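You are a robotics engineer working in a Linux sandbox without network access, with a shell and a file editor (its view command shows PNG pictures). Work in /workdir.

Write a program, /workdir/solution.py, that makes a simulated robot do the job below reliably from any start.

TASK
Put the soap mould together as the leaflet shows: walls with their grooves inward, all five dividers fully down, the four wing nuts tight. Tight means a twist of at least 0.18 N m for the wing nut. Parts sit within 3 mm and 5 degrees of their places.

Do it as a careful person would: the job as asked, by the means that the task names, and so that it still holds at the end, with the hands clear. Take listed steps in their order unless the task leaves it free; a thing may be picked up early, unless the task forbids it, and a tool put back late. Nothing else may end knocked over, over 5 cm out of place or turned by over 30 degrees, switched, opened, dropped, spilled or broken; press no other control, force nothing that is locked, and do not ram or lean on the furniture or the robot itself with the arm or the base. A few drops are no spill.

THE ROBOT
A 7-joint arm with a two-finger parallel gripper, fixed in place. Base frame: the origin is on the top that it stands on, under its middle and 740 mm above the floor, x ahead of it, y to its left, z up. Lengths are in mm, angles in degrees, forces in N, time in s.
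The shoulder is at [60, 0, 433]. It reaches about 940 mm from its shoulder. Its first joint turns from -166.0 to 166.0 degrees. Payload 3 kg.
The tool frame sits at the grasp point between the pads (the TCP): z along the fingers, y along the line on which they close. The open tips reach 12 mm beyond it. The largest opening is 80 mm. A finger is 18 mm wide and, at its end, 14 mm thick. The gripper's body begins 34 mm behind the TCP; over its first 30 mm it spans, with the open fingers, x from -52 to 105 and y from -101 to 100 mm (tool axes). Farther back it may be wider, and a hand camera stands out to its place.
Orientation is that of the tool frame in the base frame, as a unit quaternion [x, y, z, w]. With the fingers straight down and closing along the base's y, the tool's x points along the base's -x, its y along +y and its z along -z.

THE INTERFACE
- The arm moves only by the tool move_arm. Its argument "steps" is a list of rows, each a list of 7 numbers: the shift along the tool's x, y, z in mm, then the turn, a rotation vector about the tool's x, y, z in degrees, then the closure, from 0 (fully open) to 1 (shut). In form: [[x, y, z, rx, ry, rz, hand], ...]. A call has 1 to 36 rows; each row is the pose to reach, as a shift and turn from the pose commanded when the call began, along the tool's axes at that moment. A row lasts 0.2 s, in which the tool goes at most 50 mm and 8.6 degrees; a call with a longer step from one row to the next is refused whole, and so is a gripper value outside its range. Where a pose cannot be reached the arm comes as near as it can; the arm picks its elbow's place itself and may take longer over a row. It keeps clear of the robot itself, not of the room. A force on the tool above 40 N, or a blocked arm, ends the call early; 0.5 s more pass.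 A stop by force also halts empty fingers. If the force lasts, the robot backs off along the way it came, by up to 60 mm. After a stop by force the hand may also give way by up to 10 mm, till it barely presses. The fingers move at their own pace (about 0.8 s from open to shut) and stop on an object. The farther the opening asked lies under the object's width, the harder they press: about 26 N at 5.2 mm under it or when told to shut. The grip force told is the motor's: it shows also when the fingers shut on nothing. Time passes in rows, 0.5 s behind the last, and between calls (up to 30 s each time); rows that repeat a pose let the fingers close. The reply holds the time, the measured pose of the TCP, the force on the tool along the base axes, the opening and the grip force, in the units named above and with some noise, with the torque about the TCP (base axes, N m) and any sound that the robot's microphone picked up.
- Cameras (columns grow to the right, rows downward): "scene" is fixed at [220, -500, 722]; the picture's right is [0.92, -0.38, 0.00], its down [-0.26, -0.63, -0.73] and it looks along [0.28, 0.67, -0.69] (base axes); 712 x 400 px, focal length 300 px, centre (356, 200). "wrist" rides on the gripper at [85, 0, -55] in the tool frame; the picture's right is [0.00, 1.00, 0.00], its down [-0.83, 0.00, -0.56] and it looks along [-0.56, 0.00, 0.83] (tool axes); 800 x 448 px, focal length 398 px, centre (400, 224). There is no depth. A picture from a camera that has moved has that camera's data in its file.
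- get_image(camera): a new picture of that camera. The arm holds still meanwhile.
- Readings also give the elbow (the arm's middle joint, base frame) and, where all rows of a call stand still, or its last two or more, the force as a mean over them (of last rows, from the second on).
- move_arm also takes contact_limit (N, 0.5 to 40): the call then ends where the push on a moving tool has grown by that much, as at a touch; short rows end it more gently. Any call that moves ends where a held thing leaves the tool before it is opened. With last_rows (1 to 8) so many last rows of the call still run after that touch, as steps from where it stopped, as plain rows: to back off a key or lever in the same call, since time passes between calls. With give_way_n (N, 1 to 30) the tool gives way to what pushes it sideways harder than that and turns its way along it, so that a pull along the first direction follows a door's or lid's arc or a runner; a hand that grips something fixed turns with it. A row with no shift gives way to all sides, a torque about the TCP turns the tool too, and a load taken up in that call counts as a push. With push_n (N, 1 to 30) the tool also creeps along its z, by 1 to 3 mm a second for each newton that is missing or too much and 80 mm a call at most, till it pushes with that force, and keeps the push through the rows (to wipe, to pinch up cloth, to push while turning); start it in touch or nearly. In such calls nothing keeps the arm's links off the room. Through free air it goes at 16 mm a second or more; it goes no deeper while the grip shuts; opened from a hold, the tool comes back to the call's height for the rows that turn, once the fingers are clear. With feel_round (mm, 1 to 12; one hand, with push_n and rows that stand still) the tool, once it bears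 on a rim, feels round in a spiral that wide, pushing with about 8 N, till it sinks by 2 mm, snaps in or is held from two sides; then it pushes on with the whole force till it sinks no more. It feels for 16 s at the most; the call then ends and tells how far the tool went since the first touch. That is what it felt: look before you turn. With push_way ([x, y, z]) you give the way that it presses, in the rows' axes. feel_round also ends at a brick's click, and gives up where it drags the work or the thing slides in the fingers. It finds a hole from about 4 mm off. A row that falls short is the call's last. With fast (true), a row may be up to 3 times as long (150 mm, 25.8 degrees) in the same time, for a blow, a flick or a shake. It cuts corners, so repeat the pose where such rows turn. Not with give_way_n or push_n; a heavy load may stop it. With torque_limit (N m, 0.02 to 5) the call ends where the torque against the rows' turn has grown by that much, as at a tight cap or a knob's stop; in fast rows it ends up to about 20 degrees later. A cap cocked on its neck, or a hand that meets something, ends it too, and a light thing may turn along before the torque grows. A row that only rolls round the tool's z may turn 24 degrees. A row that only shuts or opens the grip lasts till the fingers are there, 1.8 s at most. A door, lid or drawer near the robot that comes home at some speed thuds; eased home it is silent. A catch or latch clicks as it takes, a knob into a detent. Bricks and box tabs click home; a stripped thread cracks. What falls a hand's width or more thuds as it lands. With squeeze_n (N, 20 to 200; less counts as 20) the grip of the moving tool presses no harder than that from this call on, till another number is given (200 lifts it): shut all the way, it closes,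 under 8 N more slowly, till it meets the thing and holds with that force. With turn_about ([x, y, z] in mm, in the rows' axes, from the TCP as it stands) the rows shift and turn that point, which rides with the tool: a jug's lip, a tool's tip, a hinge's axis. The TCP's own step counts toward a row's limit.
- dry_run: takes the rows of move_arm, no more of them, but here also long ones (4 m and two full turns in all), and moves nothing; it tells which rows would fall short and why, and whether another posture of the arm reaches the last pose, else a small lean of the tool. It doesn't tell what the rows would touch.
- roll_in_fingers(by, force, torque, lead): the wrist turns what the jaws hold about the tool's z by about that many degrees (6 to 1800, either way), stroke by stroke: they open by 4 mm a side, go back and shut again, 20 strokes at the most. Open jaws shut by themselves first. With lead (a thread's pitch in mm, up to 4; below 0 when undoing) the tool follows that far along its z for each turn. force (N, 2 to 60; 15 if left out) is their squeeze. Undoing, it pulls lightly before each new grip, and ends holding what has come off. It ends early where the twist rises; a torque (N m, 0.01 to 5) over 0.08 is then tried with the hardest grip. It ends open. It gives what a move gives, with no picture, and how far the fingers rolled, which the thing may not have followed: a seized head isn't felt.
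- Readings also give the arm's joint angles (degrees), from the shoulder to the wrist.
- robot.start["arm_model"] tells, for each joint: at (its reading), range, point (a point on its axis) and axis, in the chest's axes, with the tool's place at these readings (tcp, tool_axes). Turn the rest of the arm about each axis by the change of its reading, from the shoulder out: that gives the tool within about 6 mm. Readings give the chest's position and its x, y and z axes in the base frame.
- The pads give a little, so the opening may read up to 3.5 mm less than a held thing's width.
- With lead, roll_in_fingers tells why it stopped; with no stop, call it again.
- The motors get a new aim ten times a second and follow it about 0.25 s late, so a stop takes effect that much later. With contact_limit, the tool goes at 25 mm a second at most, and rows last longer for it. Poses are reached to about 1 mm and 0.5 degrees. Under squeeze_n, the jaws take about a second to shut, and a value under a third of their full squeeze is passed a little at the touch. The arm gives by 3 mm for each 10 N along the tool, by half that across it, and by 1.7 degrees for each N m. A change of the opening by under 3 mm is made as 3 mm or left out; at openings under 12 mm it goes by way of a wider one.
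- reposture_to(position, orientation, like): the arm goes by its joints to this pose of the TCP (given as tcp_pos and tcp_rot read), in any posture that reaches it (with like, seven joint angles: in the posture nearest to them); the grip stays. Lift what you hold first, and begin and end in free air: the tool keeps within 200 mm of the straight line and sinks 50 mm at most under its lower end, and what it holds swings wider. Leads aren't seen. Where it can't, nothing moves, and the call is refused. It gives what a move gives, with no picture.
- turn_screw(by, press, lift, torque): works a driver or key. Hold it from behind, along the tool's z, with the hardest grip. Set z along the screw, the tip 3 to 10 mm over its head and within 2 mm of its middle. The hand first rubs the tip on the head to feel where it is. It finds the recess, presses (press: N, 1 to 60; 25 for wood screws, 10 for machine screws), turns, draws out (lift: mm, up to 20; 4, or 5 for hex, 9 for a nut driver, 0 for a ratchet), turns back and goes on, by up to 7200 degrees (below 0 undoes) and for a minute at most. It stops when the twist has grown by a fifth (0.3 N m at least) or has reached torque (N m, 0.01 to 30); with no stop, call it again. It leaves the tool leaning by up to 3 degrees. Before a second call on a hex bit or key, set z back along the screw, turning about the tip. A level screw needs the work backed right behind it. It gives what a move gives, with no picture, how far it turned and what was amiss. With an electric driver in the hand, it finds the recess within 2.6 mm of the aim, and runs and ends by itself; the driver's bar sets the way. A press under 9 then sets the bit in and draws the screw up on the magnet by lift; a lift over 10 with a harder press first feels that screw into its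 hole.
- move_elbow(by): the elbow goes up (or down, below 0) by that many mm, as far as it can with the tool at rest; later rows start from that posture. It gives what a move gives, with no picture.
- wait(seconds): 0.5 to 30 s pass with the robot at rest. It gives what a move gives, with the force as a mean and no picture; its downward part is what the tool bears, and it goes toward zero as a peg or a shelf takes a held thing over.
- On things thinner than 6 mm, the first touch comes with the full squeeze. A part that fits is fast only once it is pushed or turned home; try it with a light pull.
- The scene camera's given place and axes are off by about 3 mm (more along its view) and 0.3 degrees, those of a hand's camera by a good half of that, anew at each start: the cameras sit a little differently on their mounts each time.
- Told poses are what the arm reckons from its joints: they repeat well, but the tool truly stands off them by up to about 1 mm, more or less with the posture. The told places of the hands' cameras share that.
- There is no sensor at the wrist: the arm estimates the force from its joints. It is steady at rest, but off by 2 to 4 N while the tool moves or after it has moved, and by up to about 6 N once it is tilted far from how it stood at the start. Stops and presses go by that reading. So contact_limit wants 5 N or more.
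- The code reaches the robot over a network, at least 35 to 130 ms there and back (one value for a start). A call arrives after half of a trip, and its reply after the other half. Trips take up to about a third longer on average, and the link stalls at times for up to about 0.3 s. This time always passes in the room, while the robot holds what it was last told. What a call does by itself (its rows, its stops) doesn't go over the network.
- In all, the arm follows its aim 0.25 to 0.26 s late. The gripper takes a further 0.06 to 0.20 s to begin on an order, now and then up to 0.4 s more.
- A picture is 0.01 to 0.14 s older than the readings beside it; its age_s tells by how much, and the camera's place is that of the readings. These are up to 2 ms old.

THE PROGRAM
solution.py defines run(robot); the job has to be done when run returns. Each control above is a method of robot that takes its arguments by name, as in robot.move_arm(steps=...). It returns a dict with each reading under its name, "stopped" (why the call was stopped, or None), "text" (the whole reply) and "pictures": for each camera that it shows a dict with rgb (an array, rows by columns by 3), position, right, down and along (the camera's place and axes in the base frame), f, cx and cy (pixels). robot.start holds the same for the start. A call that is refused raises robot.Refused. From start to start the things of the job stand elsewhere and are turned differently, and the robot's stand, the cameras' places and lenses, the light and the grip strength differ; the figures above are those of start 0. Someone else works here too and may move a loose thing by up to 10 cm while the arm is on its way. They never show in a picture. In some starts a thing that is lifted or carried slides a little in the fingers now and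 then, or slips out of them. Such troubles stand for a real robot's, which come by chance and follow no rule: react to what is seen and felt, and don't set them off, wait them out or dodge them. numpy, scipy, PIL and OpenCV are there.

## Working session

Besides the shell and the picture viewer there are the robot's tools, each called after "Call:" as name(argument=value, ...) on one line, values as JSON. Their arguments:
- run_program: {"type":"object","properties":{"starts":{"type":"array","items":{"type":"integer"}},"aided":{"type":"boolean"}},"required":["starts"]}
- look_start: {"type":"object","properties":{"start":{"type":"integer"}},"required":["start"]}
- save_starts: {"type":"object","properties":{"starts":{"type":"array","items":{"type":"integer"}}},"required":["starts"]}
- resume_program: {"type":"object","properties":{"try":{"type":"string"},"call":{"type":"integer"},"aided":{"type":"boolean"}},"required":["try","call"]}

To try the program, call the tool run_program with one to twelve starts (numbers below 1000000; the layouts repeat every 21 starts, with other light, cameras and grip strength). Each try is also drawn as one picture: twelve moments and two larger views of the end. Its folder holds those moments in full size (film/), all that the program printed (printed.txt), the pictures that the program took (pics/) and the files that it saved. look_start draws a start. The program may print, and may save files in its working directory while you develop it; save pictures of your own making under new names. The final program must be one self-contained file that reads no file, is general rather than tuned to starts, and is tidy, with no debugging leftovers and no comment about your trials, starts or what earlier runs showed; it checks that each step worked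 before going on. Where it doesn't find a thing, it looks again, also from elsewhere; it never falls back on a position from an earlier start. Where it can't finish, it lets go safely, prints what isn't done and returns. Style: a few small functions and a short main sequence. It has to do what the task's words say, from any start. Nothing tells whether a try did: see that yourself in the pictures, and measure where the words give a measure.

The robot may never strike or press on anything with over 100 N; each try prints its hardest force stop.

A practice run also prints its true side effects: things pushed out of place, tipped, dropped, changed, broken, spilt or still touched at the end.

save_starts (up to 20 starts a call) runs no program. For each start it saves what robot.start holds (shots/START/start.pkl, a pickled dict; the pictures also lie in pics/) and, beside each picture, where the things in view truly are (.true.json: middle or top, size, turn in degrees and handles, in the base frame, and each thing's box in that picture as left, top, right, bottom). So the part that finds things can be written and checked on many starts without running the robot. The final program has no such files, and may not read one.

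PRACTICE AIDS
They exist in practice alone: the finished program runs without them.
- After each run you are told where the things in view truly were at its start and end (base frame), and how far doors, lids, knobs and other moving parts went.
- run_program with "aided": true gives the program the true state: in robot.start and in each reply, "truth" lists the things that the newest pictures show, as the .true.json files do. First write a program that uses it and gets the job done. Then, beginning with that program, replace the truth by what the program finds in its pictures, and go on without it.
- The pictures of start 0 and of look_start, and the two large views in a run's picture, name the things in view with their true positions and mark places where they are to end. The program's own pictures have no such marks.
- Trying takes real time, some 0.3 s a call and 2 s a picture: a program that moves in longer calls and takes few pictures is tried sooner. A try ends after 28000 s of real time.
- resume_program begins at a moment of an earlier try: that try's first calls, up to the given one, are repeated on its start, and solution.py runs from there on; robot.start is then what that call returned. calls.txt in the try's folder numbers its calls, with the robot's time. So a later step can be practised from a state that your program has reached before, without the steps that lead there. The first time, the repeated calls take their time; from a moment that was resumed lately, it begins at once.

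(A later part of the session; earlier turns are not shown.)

```bash
cd /workdir; cat src/c_arm.py src/d_find.py
```

```text
# ---------------------------------------------------------------- the arm

DOWN = turn(y=180)
SHOULDER = np.array([60.0, 0.0])
CRUISE = 135.0


def bearing(point):
    """The direction from the arm's first axis to a point."""
    return np.degrees(np.arctan2(point[1] - SHOULDER[1], point[0] - SHOULDER[0]))


def between(first, last, share):
    row = as_row(inv(first) @ last)
    return first @ twist(row * share)


def gap(first, last):
    """How far two poses are apart, a degree counting as 2 mm."""
    return norm(as_row(inv(first) @ last) * (1, 1, 1, 2, 2, 2))


def lifted(pose, height):
    return shift(z=max(height - pose[2, 3], 0)) @ pose


def straight(first, last, step=45.0):
    """Poses on the straight way, a row apart."""
    row = as_row(inv(first) @ last)
    count = int(max(norm(row[:3]) / step, norm(row[3:]) / 8.0)) + 1
    return [between(first, last, (k + 1) / count) for k in range(count)]


def spiral(attempt):
    """A small shift, another for each attempt and farther out each time."""
    return shift(*0.5 * np.sqrt(attempt) * np.array([np.cos(2.4 * attempt), np.sin(2.4 * attempt)]))


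class Chain:
    """The arm's kinematics."""

    def __init__(self, start):
        model = start["arm_model"]
        chest = shift(*start["chest position"])
        chest[:3, :3] = np.array(start["chest axes"]).T
        self.known, (self.low, self.high) = np.array(model["at"]), np.array(model["range"], float).T
        self.low[4], self.high[4] = -115, 115  # the wrist is never flipped over
        self.points, self.axes = carry(chest, model["point"]), unit(np.array(model["axis"]) @ chest[:3, :3].T)
        self.tool = shift(*model["tcp"])
        self.tool[:3, :3] = Rotation.from_matrix(np.array(model["tool_axes"]).T).as_matrix()
        self.tool = chest @ self.tool

    def forward(self, joints):
        """The tool's pose, and a point on each joint's axis with its direction."""
        turns = Rotation.from_rotvec(self.axes * (joints - self.known)[:, None], degrees=True).as_matrix()
        links = np.tile(np.eye(4), (8, 1, 1))
        links[1:, :3, :3], links[1:, :3, 3] = turns, self.points - np.einsum("kij,kj->ki", turns, self.points)
        for k in range(1, 8):
            links[k] = links[k - 1] @ links[k]
        axes = np.einsum("kij,kj->ki", links[:7, :3, :3], self.axes)
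        points = np.einsum("kij,kj->ki", links[:7, :3, :3], self.points) + links[:7, :3, 3]
        return links[7] @ self.tool, points, axes

    def may_reach(self, goal):
        """A quick test: can the wrist's middle be near enough to the shoulder?"""
        away = carry(inv(goal), self.points[0]) + (0, 0, 210)
        return np.hypot(np.hypot(*away[:2]) - 88, away[2]) < 722

    def solve(self, goal, near=None, margin=3.0):
        """Joint angles for a pose with the elbow up, or None."""
        if near is None:
            yaw = np.degrees(np.arctan2(-goal[1, 0] - goal[0, 1], goal[1, 1] - goal[0, 0]))
            middle = (self.low[6] + self.high[6]) / 2
            side = bearing(carry(goal, (0, 0, -200)))
            near = np.array([side, 20, 0, 110, 0, 50, wrap(side - yaw - middle) + middle])
        joints = np.clip(near, self.low + margin, self.high - margin)
        for _ in range(40):
            tool, points, axes = self.forward(joints)
            miss = np.r_[goal[:3, 3] - tool[:3, 3], 200 * Rotation.from_matrix(goal[:3, :3] @ tool[:3, :3].T).as_rotvec()]
            if norm(miss) < 0.3 and abs(joints[2]) < 0.5:
                return joints
            rates = np.vstack([np.cross(axes, tool[:3, 3] - points).T, 200 * axes.T, 200 * np.eye(7)[2]])
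            miss = np.r_[miss, -200 * np.radians(joints[2])]
            change = np.degrees(rates.T @ np.linalg.solve(rates @ rates.T + 60 * np.eye(7), miss))
            joints = np.clip(joints + change * min(1, 20 / abs(change).max()), self.low + margin, self.high - margin)
        return None


class Arm:
    """Moves the robot, takes its pictures and keeps its latest readings."""

    def __init__(self, robot):
        self.robot, self.chain, self.closure, self.unreached = robot, Chain(robot.start), 0.0, []
        self.note(robot.start)
        self.told_mount = self.mount = inv(self.pose) @ camera_pose(robot.start["pictures"]["wrist"])

    def note(self, reply, aim=None):
        """Keeps a reply's readings, and the aim from which the next rows will count."""
        self.pose = shift(*reply["tcp_pos"])
        self.pose[:3, :3] = Rotation.from_quat(reply["tcp_rot"]).as_matrix()
        self.joints, self.opening = np.array(reply["joint angles"]), reply["opening"]
        self.force, self.reply = np.array(reply["ft_force"]), reply
        lost = aim is None or reply["stopped"] or gap(aim, self.pose) > 2.5
        self.aim = self.pose if lost else between(aim, self.pose, 0.25)
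        return reply["stopped"]

    def follow(self, poses, **options):
        """Goes through the poses; returns why it stopped early, or None."""
        while poses:
            poses = straight(self.aim, poses[0]) + poses[1:]
            rows, poses = [as_row(inv(self.aim) @ pose).round(1) for pose in poses[:20]], poses[20:]
            reply = self.robot.move_arm(steps=[[*map(float, row), self.closure] for row in rows], **options)
            if self.note(reply, self.aim @ twist(rows[-1])):
                return reply["stopped"]
        return None

    def line(self, goal, step=45.0, **options):
        return self.follow(straight(self.aim, goal, step), **options)

    def go(self, *goals, step=45.0, **options):
        """Goes straight from goal to goal, and has to arrive."""
        poses = [pose for first, last in zip((self.aim, *goals), goals) for pose in straight(first, last, step)]
        self.checked(self.follow(poses, **options))
        if gap(self.pose, goals[-1]) > 5:
            self.unreached.append(goals[-1])
            raise Trouble("the arm fell short of a pose")

    def jaws(self, opening, **options):
        self.closure = round(float(np.clip(1 - opening / 80, 0, 1)), 2)
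        return self.follow([self.aim], **options)

    def arc(self, goal):
        """Poses on the way that turns all joints evenly, never below its ends, and the joint angles at its end."""
        last = self.chain.solve(goal)
        if last is None:
            raise Trouble("a pose is out of reach")
        first = self.chain.solve(self.aim, self.joints)
        first = self.joints if first is None else first
        ends, poses = [self.chain.forward(joints)[0] for joints in (first, last)], [self.aim]
        count, hop = int(abs(last - first).max()) + 1, min(20, gap(self.aim, goal) / 15)
        for share in np.arange(1, count + 1) / count:
            pose = self.chain.forward(first + (last - first) * share)[0]
            pose = pose @ between(inv(ends[0]) @ self.aim, inv(ends[1]) @ goal, share)
            pose[2, 3] = self.aim[2, 3] + (goal[2, 3] - self.aim[2, 3]) * share + hop * np.sin(np.pi * share)
            row = as_row(inv(poses[-1]) @ pose)
            if share == 1 or max(norm(row[:3]) / 30, norm(row[3:]) / 6.0) > 1:
                poses += straight(poses[-1], pose)
        return poses[1:], last

    def raise_elbow(self, joints):
        if self.reply["elbow"][2] < self.chain.forward(joints)[1][3, 2] - 5:
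            self.note(self.robot.move_elbow(by=200), self.aim)

    def travel(self, goal, cruise=CRUISE):
        """Up, across and down to goal; high in the air, an awkward posture is changed for a good one."""
        if self.aim[2, 3] < cruise - 5:
            self.checked(self.line(lifted(self.aim, cruise)))
        above = lifted(goal, cruise)
        poses, joints = self.arc(above)
        self.checked(self.follow(poses))
        self.raise_elbow(joints)
        if abs(self.joints - joints).max() > 60 and min(self.pose[2, 3], above[2, 3]) > 350:
            log("REPOSTURE", self.joints, joints)
            self.note(self.robot.reposture_to(position=above[:3, 3].tolist(), like=joints.tolist(),
                                              orientation=Rotation.from_matrix(above[:3, :3]).as_quat().tolist()))
        if gap(self.pose, goal) > 2.5:
            self.go(goal)

    def settle(self, goal, reach=0.0, tolerance=0.35):
        """Comes to goal afresh until points reach mm along the tool's x are that close to their places."""
        for attempt in range(12):
            self.go(goal @ twist(np.array([1.3, 1.4, 0, 0.6, 0.7, 0.8]) * np.cos(attempt * np.arange(2, 8))) @ shift(z=-2), goal)
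            ends = [(reach, 0, 35), (-reach, 0, 35)]
            if abs(carry(self.pose, ends) - carry(goal, ends))[:, :2].max() < tolerance * (1 + attempt / 12):
                break

    @staticmethod
    def checked(stopped):
        if stopped:
            raise Trouble(f"the arm was stopped: {stopped}")

    def look(self):
        picture = self.robot.get_image(camera="wrist")["pictures"]["wrist"]
        tool = camera_pose(picture) @ inv(self.told_mount)
        tool[:3, 3] = self.pose[:3, 3]
        return View(picture, tool, self.mount, self.opening)

    def facing(self, target, distance, yaw, lean=0.0):
        """The tool's pose for a picture of target; lean is the line of sight's angle from the vertical."""
        camera = shift(*target) @ turn(z=yaw) @ DOWN @ turn(y=-lean) @ turn(z=90) @ shift(z=-distance)
        return camera @ inv(self.mount)

    def overlook(self):
        picture = self.robot.get_image(camera="scene")["pictures"]["scene"]
        return View(picture, camera_pose(picture), np.eye(4), None)

    def reaches(self, *poses):
        """Can the tool go through these poses in one posture?"""
        joints = None
        for pose in poses:
            joints = self.chain.solve(pose, joints)
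            if joints is None or any(gap(pose, other) < 30 for other in self.unreached):
                return False
        return True


# ---------------------------------------------------------------- finding things

def plan_views(views, centre, radius, height, cell, others=()):
    """A grid on a level round centre, and each view's colours there with where they are valid."""
    steps = np.arange(-radius, radius, cell)
    grid = np.stack([*np.meshgrid(centre[0] + steps, centre[1] + steps), np.full((len(steps),) * 2, height)], -1)
    maps = []
    for view in views:
        pixels = view.project(grid).clip(-50, 5000)
        valid = view.inside(pixels) & (view.sample(pixels, view.unhidden(others)) > 0.9)
        maps.append((view.sample(pixels, view.light) ** (1 / GAMMA), valid))
    return grid, maps


def edge_field(colours, faint=0.02):
    """Edges as complex numbers: the angle is twice the normal's, the size goes up to 1."""
    light = np.log(colours + 20)
    slope = (cv2.Sobel(light, -1, 1, 0) + 1j * cv2.Sobel(light, -1, 0, 1)) / 8
    return np.square(slope).sum(2) / (np.square(abs(slope)).sum(2) + 3 * faint ** 2)


def likeness(colours, hue):
    """How clearly colours have this hue (0 to 1); no hue means any colour."""
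    if hue is None:
        return np.ones(colours.shape[:-1])
    chroma = colours @ np.exp(2j * np.pi * np.arange(3) / 3) / (colours.max(-1) + 10)
    return ((abs(chroma) - 0.15) / 0.1).clip(0, 1) * ((26 - abs(wrap(np.angle(chroma, deg=True) - hue))) / 8).clip(0, 1)


def peaks(image, apart, count):
    """The places of the highest local peaks."""
    found = np.argwhere((image >= ndimage.maximum_filter(image, 2 * apart + 1)) & (image > 0.01))
    return sorted(map(tuple, found), key=lambda at: -image[at])[:count]


def outline_matches(shape, rest, hue, views, centre, radius, count, cell=2.0):
    """Poses, turned from rest about the vertical, at which the shape's top outline best matches the pictures."""
    points, tangents = carry(rest, shape.points), shape.tangents @ rest[:3, :3].T
    level = abs(tangents[:, 2]) < 0.1
    heights = points[level, 2].round()
    height = max(set(heights), key=lambda h: (heights == h).sum() + 2 * (h - heights.min()))
    top, middle = level & (abs(points[:, 2] - height) < 1), carry(rest, shape.middle)
    spots, normals = (points[top, :2] - middle[:2]) @ (1, 1j) / cell, tangents[top, :2] @ (1j, -1)
    half = fft.next_fast_len(int(radius / cell + abs(spots).max()))
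    grid, maps = plan_views(views, centre, half * cell, height, cell)
    field = sum(edge_field(colours) * ndimage.maximum_filter(likeness(colours, hue), 3) * valid for colours, valid in maps)
    field = ndimage.gaussian_filter(field / (sum(valid for _, valid in maps) + 0.3), 0.8)
    spectrum, best, yaws = fft.fft2(field.astype(np.complex64)), np.zeros(field.shape), np.zeros(field.shape)
    for yaw in range(0, 180, 2):
        spin, kernel = np.exp(1j * np.radians(yaw)), np.zeros(field.shape, np.complex64)
        at = np.round(spots * spin)
        np.add.at(kernel, (at.imag.astype(int), at.real.astype(int)), np.square(normals * spin) / len(at))
        score = fft.ifft2(spectrum * fft.fft2(kernel).conj()).real
        yaws[score > best], best = yaw, np.maximum(score, best)
    best[norm(grid[..., :2] - centre[:2], axis=2) > radius] = 0
    return [shift(*grid[at][:2]) @ turn(z=yaws[at]) @ shift(*-middle[:2]) @ rest for at in peaks(best, 3, count)]


def candidates(shape, rests, hue, views, centre, radius, count, others=(), slack=(5, 5, 4, 4, 4, 4), flips=(0,)):
    """Things of this shape that the pictures may show, each with its support, the likeliest first."""
    things = [Thing(shape, pose @ turn(z=flip)) for rest in rests
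              for pose in outline_matches(shape, rest, hue, views, centre, radius, count) for flip in flips]
    return ranked(things, views, slack, others, (8, 6, 4, 3, 2, 2, 1.5))


def ranked(guesses, views, slack, others=(), reaches=(6, 4, 3, 2, 1.5, 1.5)):
    """Fits each guess; returns them with their supports, the likeliest first."""
    return sorted([(guess, fit(guess, views, slack, others, reaches)) for guess in guesses], key=lambda pair: -pair[1])


def specks(views, centre, radius, height, others, count):
    """Places where the pictures show something small, with edges in all directions."""
    grid, maps = plan_views(views, centre, radius, height, 1.0, others)
    total = 0
    for colours, valid in maps:
        field = edge_field(colours, 0.03) * valid
        total = total + (ndimage.gaussian_filter(abs(field), 6) - abs(ndimage.gaussian_filter(field, 6))) * valid
    score = ndimage.gaussian_filter(total / (sum(valid for _, valid in maps) + 0.3), 2)
    return [(grid[at], score[at]) for at in peaks(score, 12, count)]


def resting(shape, rotation, ground=BOARD_TOP):
    """The shape so turned, lying on the ground with its middle over the origin."""
    middle = carry(rotation, shape.middle)
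    return shift(-middle[0], -middle[1], ground - carry(rotation, shape.corners)[:, 2].min()) @ rotation


NUT_RESTS = [turn(x=tilted) @ turn(z=rolled) for tilted, rolled in
             ((0, 0), (99, 0), (117, 0), (94, 17), (94, -17), (142, 0), (142, 31), (142, -31), (178, 0))]


def fit_nut(spot, views, others, grounds=(BOARD_TOP, 0)):
    """The nut near spot in the pose that suits the pictures best, and its support."""
    views = [view for view in views if view.clear(np.array([spot]), others)[0]]
    views = sorted(views, key=lambda view: norm(view.camera[:3, 3] - spot))[:4]
    if not views:
        return None, 0.0
    scales = [view.focal / norm(view.camera[:3, 3] - spot) for view in views]
    steps = np.arange(-6, 6.1, 1.2)
    offsets = box(steps, steps, grounds)
    fields = [ndimage.gaussian_filter(edge_field(view.rgb, 0.03), 0.8 * scale) * scale for view, scale in zip(views, scales)]
    fields = [np.dstack([field.real, field.imag]).astype(np.float32) for field in fields]
    guesses = []
    for rest, yaw in itertools.product(NUT_RESTS, range(0, 360, 12)):
        pose, scores = shift(*spot[:2]) @ turn(z=yaw) @ resting(NUT, rest, 0), 0
        for view, field in zip(views, fields):
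            points, _, normals = (values[::2] for values in view.edges(Thing(NUT, pose), bare=True))
            found = view.sample(view.project(carry(pose, points) + offsets[:, None]), field) @ (1, 1j)
            scores = scores + (found * np.square(normals @ (1, -1j))).real.mean(1)
        guesses += [(scores[at].max(), shift(*offsets[at][scores[at].argmax()]) @ pose)
                    for at in (offsets[:, 2] == ground for ground in grounds)]
    nuts = [Thing(NUT, pose) for _, pose in sorted(guesses, key=lambda guess: -guess[0])[:16]]
    reaches = np.maximum(np.mean(scales) * np.array([2.5, 2, 1.5, 1, 1, 0, 0]), 1.5)
    return ranked(nuts, views, (3, 3, 3, 15, 15, 15), others, reaches)[0]
```

```bash
cd /workdir; cat src/e_bench.py src/ee_survey.py src/f_parts.py
```

```text
# ---------------------------------------------------------------- what stands where

def block(xs, ys, zs):
    """The edges and the solid of a box."""
    rim = [(xs[0], ys[0]), (xs[1], ys[0]), (xs[1], ys[1]), (xs[0], ys[1])]
    return prism(layer(rim, 2, zs[0]), layer(rim, 2, zs[1])), box(xs, ys, zs)


def blocks(*boxes, spacing=8.0):
    lines, solids = zip(*[block(*sides) for sides in boxes])
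    return Shape(sum(lines, []), solids, spacing=spacing)


HAND = blocks(((-22, 22), (-101, 101), (-110, -34)), ((-52, -22), (-18, 18), (-80, -37)),
              ((72, 95), (-21, 21), (-82, -48)), ((22, 106), (-21, 21), (-90, -62)),
              ((-45, 45), (-45, 45), (-250, -100)), ((-30, 30), (-90, 0), (-150, -110)))
JAWS = {side: blocks(((-9, 9), (0, side * 14), (-12, 12)), ((-10, 10), (side * 8, side * 20), (-24, -12)),
                     ((-11, 11), (side * 8, side * 26), (-34, -24)), spacing=3) for side in (-1, 1)}
PLINTH = Thing(blocks(((-150, 152), (-140, 220), (0, 102)), ((-100, 135), (-95, 95), (100, 400)), spacing=12), np.eye(4))
LEAFLET = blocks(((-290, 290), (-200, 0), (0, 320)), spacing=12)


class Kind:
    """A sort of part: the height where it enters, its seats on the base and the spots (x, z) to grip it by.

    A divider also has a ledge: how far from the mould's middle the top of the wall along it is.
    """

    def __init__(self, name, shape, hue, thickness, entry, seats, spots, ledge=None):
        self.name, self.shape, self.hue, self.thickness, self.entry = name, shape, hue, thickness, entry
        self.seats, self.spots, self.ledge, self.symmetric = seats, spots, ledge, ledge is not None


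KINDS = [
    Kind("long wall", LONG_WALL, 35, 18, STUD_HEIGHT, [turn(z=yaw) @ shift(y=-WALL_Y) for yaw in (0, 180)],
         [(x, z) for x in (0, 24, -24, 48, -48, 72, -72) for z in (35, 40)]),
    Kind("end wall", END_WALL, 35, 8, WALL_HEIGHT, [turn(z=yaw) @ shift(y=-END_X) for yaw in (90, -90)],
         [(x, 37) for x in (0, 15, -15, 35, -35)]),
    Kind("long divider", LONG_DIVIDER, 187, 3, WALL_HEIGHT, [shift(y=y) for y in (-LONG_Y, LONG_Y)],
         [(0, 37), (24, 50), (-24, 50), (68, 37), (-68, 37)], STUD_Y),
    Kind("cross divider", CROSS_DIVIDER, 358, 3, WALL_HEIGHT, [shift(x) @ turn(z=90) for x in (0, CROSS_X, -CROSS_X)],
         [(0, 50), (43, 37), (-43, 37)], END_X + 1),
]


def distance(first, second):
    """About how far two things are apart."""
    relative = inv(second.pose) @ first.pose
    return min(second.shape.depth(carry(relative, np.vstack([first.shape.points, first.shape.corners]))).min(),
               first.shape.depth(carry(inv(relative), np.vstack([second.shape.points, second.shape.corners]))).min())


def near(first, second, margin):
    """Do the things' bounding boxes come within margin of each other?"""
    (low, high), (other_low, other_high) = first.bounds, second.bounds
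    return (low < other_high + margin).all() and (other_low < high + margin).all()


def overlap(first, second):
    return near(first, second, 0) and distance(first, second) < -1


class Held:
    """The shape in the fingers, and the tool's pose on it: as it was taken, and as last measured."""

    def __init__(self, shape, grip):
        self.shape, self.taken, self.grip = shape, grip, grip


class Bench:
    """The base, the parts on it and the loose ones."""

    def __init__(self, arm):
        self.arm, self.base, self.board, self.held = arm, None, None, None
        self.seated, self.loose, self.leaflet = [], [], []
        self.muddled, self.trouble = True, None

    @property
    def mould(self):
        return [self.base] + [Thing(shape, self.base.pose @ pose) for shape, pose in self.seated]

    @property
    def things(self):
        return self.mould + self.loose

    @property
    def nuts(self):
        return [thing for thing in self.loose if thing.shape is NUT]

    def room(self, tool, opening, but=None, also=(), margin=15):
        """How far the hand stays from everything; its fingers may touch the thing given as but."""
        fingers = [Thing(JAWS[side], tool @ shift(y=side * opening / 2)) for side in (-1, 1)]
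        hand = Thing(HAND, tool)
        least = min(margin, hand.bounds[0][2] - BOARD_TOP)
        for piece, thing in itertools.product([hand] + fingers, [*self.things, *self.leaflet, *also, PLINTH]):
            if least > 0 and (piece is hand or thing is not but) and near(piece, thing, least):
                least = min(least, distance(piece, thing))
        return least

    def look_round(self, target, distance, count, but=None):
        """Pictures of target from different sides."""
        arm, views, others = self.arm, [], [thing for thing in self.things if thing is not but]
        poses = [arm.facing(target, distance, yaw, lean) for yaw in range(0, 360, 30) for lean in (5, 20, 35)]
        while poses and len(views) < count:
            def merit(pose):
                eye = (pose @ arm.mount)[:3, 3]
                apart = min([0.7 * distance] + [norm(eye - view.camera[:3, 3]) for view in views])
                return 300 * apart / distance - gap(arm.aim, pose) / 10 + eye[2] / distance * 100
            pose = poses.pop(int(np.argmax([merit(pose) for pose in poses])))
            line = np.linspace(target + (0, 0, 3), (pose @ arm.mount)[:3, 3], 60)
            hidden = any(thing.shape.depth(carry(inv(thing.pose), line)).min() < 2 for thing in others)
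            if (distance > 300 or not hidden) and self.room(pose, 80) > 12 and arm.reaches(lifted(pose, CRUISE), pose):
                arm.travel(pose)
                views.append(arm.look())
        if not views:
            raise Trouble("a place cannot be looked at")
        return views

    def free_seats(self, kind):
        taken = [pose[:2, 3] for shape, pose in self.seated if shape is kind.shape]
        return [seat for seat in kind.seats if all(norm(seat[:2, 3] - place) > 10 for place in taken)]

    def refit_mould(self, views, held=(), poses=None, slack=(2, 2, 0.5, 0.05, 0.05, 1)):
        """Fits the base with all that is seated on it, from each of the poses; returns the best support."""
        shape = Assembly([(BASE, np.eye(4))] + self.seated)
        guesses = [Thing(shape, pose) for pose in poses or [self.base.pose]]
        whole, score = ranked(guesses, views, slack, self.loose + list(held))[0]
        self.base.pose = whole.pose
        return score


class Assembly:
    """Shapes at poses, taken as one shape."""

    def __init__(self, members):
        self.members = members
        self.corners = np.vstack([carry(pose, shape.corners) for shape, pose in members])

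    def outline(self, eye):
        outlines = [(shape.outline(carry(inv(pose), eye)), pose) for shape, pose in self.members]
        return (np.vstack([carry(pose, points) for (points, _), pose in outlines]),
                np.vstack([tangents @ pose[:3, :3].T for (_, tangents), pose in outlines]))

    def hides(self, points, eye, skin=0.15):
        hidden = np.zeros(len(points), bool)
        for shape, pose in self.members:
            hidden[~hidden] = shape.hides(carry(inv(pose), points[~hidden]), carry(inv(pose), eye), skin)
        return hidden


# ---------------------------------------------------------------- looking over the bench

def base_poses(views, centre, radius, ahead, others=()):
    """Poses at which the pictures may show the base, with its x axis about along ahead, and their supports."""
    found = candidates(BASE, [shift(z=BOARD_TOP + BASE_HEIGHT)], None, views, centre, radius, 6, others,
                       slack=(8, 8, 0.3, 0.05, 0.05, 3))
    return [(base.pose @ turn(z=180 * (base.pose[:2, 0] @ ahead(base.middle[:2]) < 0)), score) for base, score in found]


def find_base(bench):
    """Finds the base from high over the table; the board under it and the leaflet behind it follow from that."""
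    arm = bench.arm
    arm.go(lifted(arm.pose, 400))
    side, views = bearing(arm.pose[:3, 3]), [arm.overlook()]
    eye = carry(shift(*SHOULDER) @ turn(z=side), (440, 0, 540))
    for yaw, lean in ((0, 0), (60, 25), (-60, 25), (0, 25)):
        if arm.reaches(arm.facing(eye, 0, side + yaw, lean)):
            arm.travel(arm.facing(eye, 0, side + yaw, lean), 380)
            views.append(arm.look())
        pose, score = base_poses(views, np.array([400.0, 0.0]), 600, lambda place: place - SHOULDER)[0]
        log("base", score, as_row(pose))
        if score > 0.45:
            bench.base, bench.board = Thing(BASE, pose), pose @ shift(z=-BASE_HEIGHT)
            bench.leaflet = [Thing(LEAFLET, bench.board @ shift(0, -148, -BOARD_TOP) @ turn(x=29.5))]
            return
    raise Trouble("the base of the mould is not to be seen")


def follow_base(bench, views, held=()):
    """Finds the base anew near where it was."""
    ahead = bench.base.pose[:2, 0]
    poses = [pose for pose, _ in base_poses(views, bench.base.middle, 130, lambda _: ahead, bench.loose + list(held))]
    score = bench.refit_mould(views, held, poses + [bench.base.pose])
    log("follow", score, as_row(bench.base.pose))
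    if score < 0.35:
        raise Trouble("the base of the mould is not where it was")


def overview(bench):
    """Pictures of the whole board from high up, and of its middle from closer by."""
    arm, views = bench.arm, []
    high = [(x, y, 480, 0, lean) for x, y, lean in ((-220, 0, 0), (-60, 110, 0), (130, 0, 10), (300, 90, 25))]
    close = [(150, 120, 270, 0, 20), (60, 100, 270, 180, 15), (20, 120, 270, 90, 0),
             (-120, 120, 270, 90, 25), (-60, 90, 270, -60, 10)]
    for x, y, away, yaw, lean in high + close:
        pose = arm.facing(carry(bench.board, (x, y, BASE_HEIGHT)), away, heading(bench.board) + yaw, lean)
        if arm.reaches(pose):
            arm.travel(pose, 380 if away > 300 else 190)
            views.append(arm.look())
    return views


def find_parts(bench, kind, views):
    """Adds the loose parts of this kind to the bench, standing or lying."""
    wanted, found, chosen = len(bench.free_seats(kind)), [], []
    standing, lying = [shift(z=BOARD_TOP)], [resting(kind.shape, turn(x=angle)) for angle in (90, -90)]
    for rests in (standing, lying):
        if sum(score > 0.52 for _, score in chosen) == wanted:
            break
        found += candidates(kind.shape, rests, kind.hue, views, bench.board[:3, 3], 500, 3 * wanted + 2,
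                            bench.things, flips=(0,) if kind.symmetric else (0, 180))
        chosen = []
        for part, score in sorted(found, key=lambda pair: -pair[1]):
            others = bench.things + [other for other, _ in chosen]
            if len(chosen) < wanted and score > 0.4 and not any(overlap(part, other) for other in others):
                chosen.append((part, score))
    log("found", kind.name, [(round(score, 2), round(tilt(part.pose)), *carry(inv(bench.board), part.middle).round().tolist()) for part, score in chosen])
    bench.loose += [part for part, _ in chosen]


def find_nuts(bench, views):
    wanted = len(STUDS) - sum(shape is NUT for shape, _ in bench.seated)
    for spot, _ in specks(views, carry(bench.board, (0, 80, 0)), 460, BOARD_TOP + 5, bench.things + bench.leaflet, 10):
        if len(bench.nuts) < wanted:
            nut, score = fit_nut(spot, views, bench.things)
            log("speck", score, carry(inv(bench.board), spot), nut and tilt(nut.pose))
            if score > 0.33 and not any(overlap(nut, other) for other in bench.things):
                bench.loose.append(nut)


def survey(bench):
    """Finds out afresh where everything is, and how the camera sits on the hand."""
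    bench.loose = []
    bench.arm.jaws(80)
    if bench.base is None:
        find_base(bench)
    views = overview(bench)
    follow_base(bench, views)
    calibrate(views, [bench.base], [(5, 5, 0.3, 0.05, 0.05, 2)])
    for kind in KINDS:
        find_parts(bench, kind, views)
    parts = [part for part in bench.things[1:] if part.shape is not NUT]
    bench.arm.mount = calibrate(views, [bench.base] + parts, [(3, 3, 0.3, 0.05, 0.05, 1)] + [(2, 2, 1, 1, 0.5, 1)] * len(parts))
    log("mount", as_row(inv(bench.arm.told_mount) @ bench.arm.mount), as_row(bench.base.pose))
    find_nuts(bench, views)


# ---------------------------------------------------------------- walls and dividers

class Grasp:
    """A way to take a part: the tool's pose on it, and how far closing the jaws tips the part over."""

    def __init__(self, kind, spot, flip, pitch, tip):
        self.grip = shift(spot[0], 0, spot[1]) @ turn(z=flip) @ DOWN @ turn(y=pitch)
        edge = shift(y=-np.sign(tip) * kind.thickness / 2)
        self.tipped = edge @ turn(x=tip) @ inv(edge)
        self.opening = kind.thickness + 16 + 1.2 * abs(tip)
        self.cost = abs(spot[0]) / 20 + abs(pitch) / 8 + abs(tip) / 5 + kind.spots.index(spot) / 50
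        self.slant = 0

    def way(self, part):
        """The tool's poses from above the part down to it."""
        tool = part.pose @ self.tipped @ self.grip
        return [shift(*self.slant * part.pose[:2, 0], 110) @ tool, shift(z=18) @ tool, tool]


def plan_grasp(bench, kind, part, seats):
    """The simplest grasp, and a seat for it, that the arm reaches with room to spare."""
    tips = np.arange(-28, 29, 4) if kind.shape is LONG_WALL else (0,)
    grasps = [Grasp(kind, *how) for how in itertools.product(kind.spots, (0, 180), range(-30, 31, 6), tips)]
    seats = seats + [seat @ turn(z=180) for seat in seats if kind.symmetric]
    best = (np.inf, None, None)
    for grasp in sorted(grasps, key=lambda grasp: grasp.cost):
        if grasp.cost >= best[0]:
            break
        tool = grasp.way(part)[-1]
        if not bench.arm.chain.may_reach(tool):
            continue
        room = bench.room(tool, grasp.opening, part)
        cost = grasp.cost + max(8 - room, 0) / 2
        if room < 1.5 or cost >= best[0]:
            continue
        outward = np.sign(part.pose[:2, 0] @ (tool[:2, 3] - SHOULDER))
        for grasp.slant in outward * np.array([0, 30, 55, 75]):
            if bench.arm.reaches(*grasp.way(part)):
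                places = [(seat, bench.base.pose @ seat @ grasp.grip) for seat in seats]
                best = next(((cost, grasp, seat) for seat, place in places if bench.room(place, kind.thickness + 12) > 3
                             and bench.arm.reaches(shift(z=80) @ place, place)), best)
                break
    if best[1] is None:
        raise Trouble(f"no way to grip the {kind.name}")
    return best[1:]


def take(bench, kind, part):
    """Grips the part and lifts it; returns the seat that it is meant for."""
    arm = bench.arm
    grasp, seat = plan_grasp(bench, kind, part, bench.free_seats(kind))
    arm.jaws(grasp.opening)
    arm.travel(grasp.way(part)[0])
    view, old = arm.look(), part.pose
    score = fit(part, [view], (3, 3, 0.5, 0.3, 0.3, 1.5), bench.things)
    log("pregrasp", kind.name, score, as_row(inv(old) @ part.pose), view=view, things=[part])
    if score < 0.42:
        raise Trouble(f"the {kind.name} is not where it was")
    way = grasp.way(part)
    arm.go(way[0])
    arm.go(*way[1:], contact_limit=10)
    arm.jaws(0)
    log("closed", arm.opening, arm.reply["grip_force"], arm.force, as_row(inv(way[2]) @ arm.pose))
    if not max(kind.thickness - 3.5, 1) < arm.opening < kind.thickness + 2:
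        raise Trouble(f"the fingers missed the {kind.name}")
    bench.loose.remove(part)
    bench.held = Held(kind.shape, grasp.grip)
    arm.checked(arm.follow(straight(arm.aim, way[1], 6) + straight(way[1], way[0], 30)))
    return seat


def see_held(bench):
    """Measures how the part sits in the fingers; returns the picture and the part in it."""
    arm, held = bench.arm, bench.held
    if arm.opening < 1:
        raise Trouble("a part has slipped out of the fingers")
    view = arm.look()
    part = Thing(held.shape, view.tool @ inv(held.taken))
    score = fit(part, [view], (0.4, 0.5, 0.4, 0.3, 0.3, 0.5), reaches=(5, 4, 3, 2, 2))
    slides = itertools.product((0, -3, 3), (0, 4, 8), (0, -3, 3, -8, 8))
    guesses = [Thing(held.shape, shift(z=-drop) @ view.tool @ shift(x) @ turn(y=pitch) @ inv(held.taken))
               for x, drop, pitch in slides]
    slid, slid_score = ranked(guesses, [view], (2, 0.5, 2, 0.3, 2, 0.5), reaches=(8, 5, 3, 2, 2))[0]
    log("held", score, as_row(inv(view.tool) @ part.pose @ held.taken), slid_score - score, as_row(inv(view.tool) @ slid.pose @ held.taken), view=view, things=[part])
    if slid_score > score + 0.09:
        part, score, held.taken = slid, slid_score, inv(slid.pose) @ view.tool
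    if score < 0.42:
        raise Trouble("a part is not to be seen in the fingers")
    held.grip = inv(part.pose) @ view.tool
    return view, part


def hover(bench, seat, height, see):
    """Brings the held thing over its seat and measures both; looks from higher up if the base has moved."""
    arm = bench.arm
    for _ in range(6):
        goal = bench.base.pose @ shift(z=height) @ seat @ bench.held.grip
        if gap(arm.aim, goal) > 70:
            arm.travel(shift(z=82 - height) @ goal)
        else:
            arm.go(lifted(goal, arm.aim[2, 3]), goal, contact_limit=10)
        old = bench.base.pose
        view, thing = see(bench)
        score = bench.refit_mould([view], [thing])
        log("mould", score, as_row(inv(old) @ bench.base.pose), view=view, things=bench.mould + [thing])
        if score < 0.36:
            bench.base.pose, views = old, []
            for yaw in (0, 180, 90):
                pose = arm.facing(bench.base.middle, 340, heading(bench.board) + yaw, 34)
                if arm.reaches(pose):
                    arm.travel(pose, 220)
                    views.append(arm.look())
            follow_base(bench, views)
        elif gap(arm.aim, bench.base.pose @ shift(z=height) @ seat @ bench.held.grip) < 8:
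            return
    raise Trouble("a part could not be brought over its place")


def level(bench, kind, seat):
    """Presses the held divider on the top of a wall, so that it sits straight in the fingers again."""
    arm, held = bench.arm, bench.held
    ledge = bench.base.pose @ shift(z=WALL_HEIGHT) @ turn(z=heading(seat)) @ shift(y=kind.ledge)
    tool = ledge @ held.taken
    arm.go(lifted(arm.aim, tool[2, 3] + 35))
    arm.go(shift(z=35) @ tool)
    arm.line(shift(z=-15) @ tool, step=3, contact_limit=12)
    log("levelled", as_row(inv(tool) @ arm.pose), arm.force)
    held.taken = held.grip = shift(z=arm.pose[2, 3] - tool[2, 3]) @ held.taken
    arm.go(shift(z=25) @ tool)


def insert(bench, kind, seat):
    """Lowers the held part into its seat and lets go of it."""
    arm = bench.arm
    for attempt in range(10):
        hover(bench, seat, kind.entry + 8, see_held)
        goal = bench.base.pose @ seat @ spiral(attempt) @ bench.held.grip
        arm.settle(shift(z=kind.entry + 4) @ goal, kind.shape.corners[:, 0].max())
        heights = [*np.arange(kind.entry + 2, kind.entry - 7, -2), 25, 6, 4, 2, 0, -1.5, -3]
        stopped = arm.follow([shift(z=height) @ goal for height in heights], contact_limit=10 + attempt)
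        log("down", attempt, stopped, as_row(inv(goal) @ arm.pose), arm.force)
        if arm.opening < 1:
            break
        if arm.pose[2, 3] - goal[2, 3] < 4:
            arm.jaws(kind.thickness + 12)
            bench.held = None
            return arm.go(shift(z=80) @ goal)
        if kind.ledge:
            level(bench, kind, seat)
    raise Trouble(f"the {kind.name} does not go in")


def check_seated(bench, kind, seat):
    view = bench.arm.look()
    bench.refit_mould([view])
    guesses = [Thing(kind.shape, bench.base.pose @ seat @ shift(z=height)) for height in (0, 5, 10)]
    part, score = ranked(guesses, [view], (0.7, 0.7, 4, 0.5, 3, 0.3), bench.mould)[0]
    ends = carry(inv(bench.base.pose) @ part.pose, [(x, 0, 0) for x in kind.shape.corners[:, 0]])
    log("seated", score, as_row(inv(bench.base.pose @ seat) @ part.pose), ends[:, 2].max(), view=view, things=bench.mould + [part])
    if score < 0.4 or ends[:, 2].max() > 4.5:
        raise Trouble(f"the {kind.name} is not down in its place")
    bench.seated.append((kind.shape, seat))


def place(bench, kind):
    """Puts one part of this kind in its place."""
    parts = [part for part in bench.loose if part.shape is kind.shape and tilt(part.pose) < 20]
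    if not parts:
        raise Trouble(f"a {kind.name} is missing")
    seat = take(bench, kind, min(parts, key=lambda part: norm(part.middle - bench.base.middle)))
    insert(bench, kind, seat)
    check_seated(bench, kind, seat)
```

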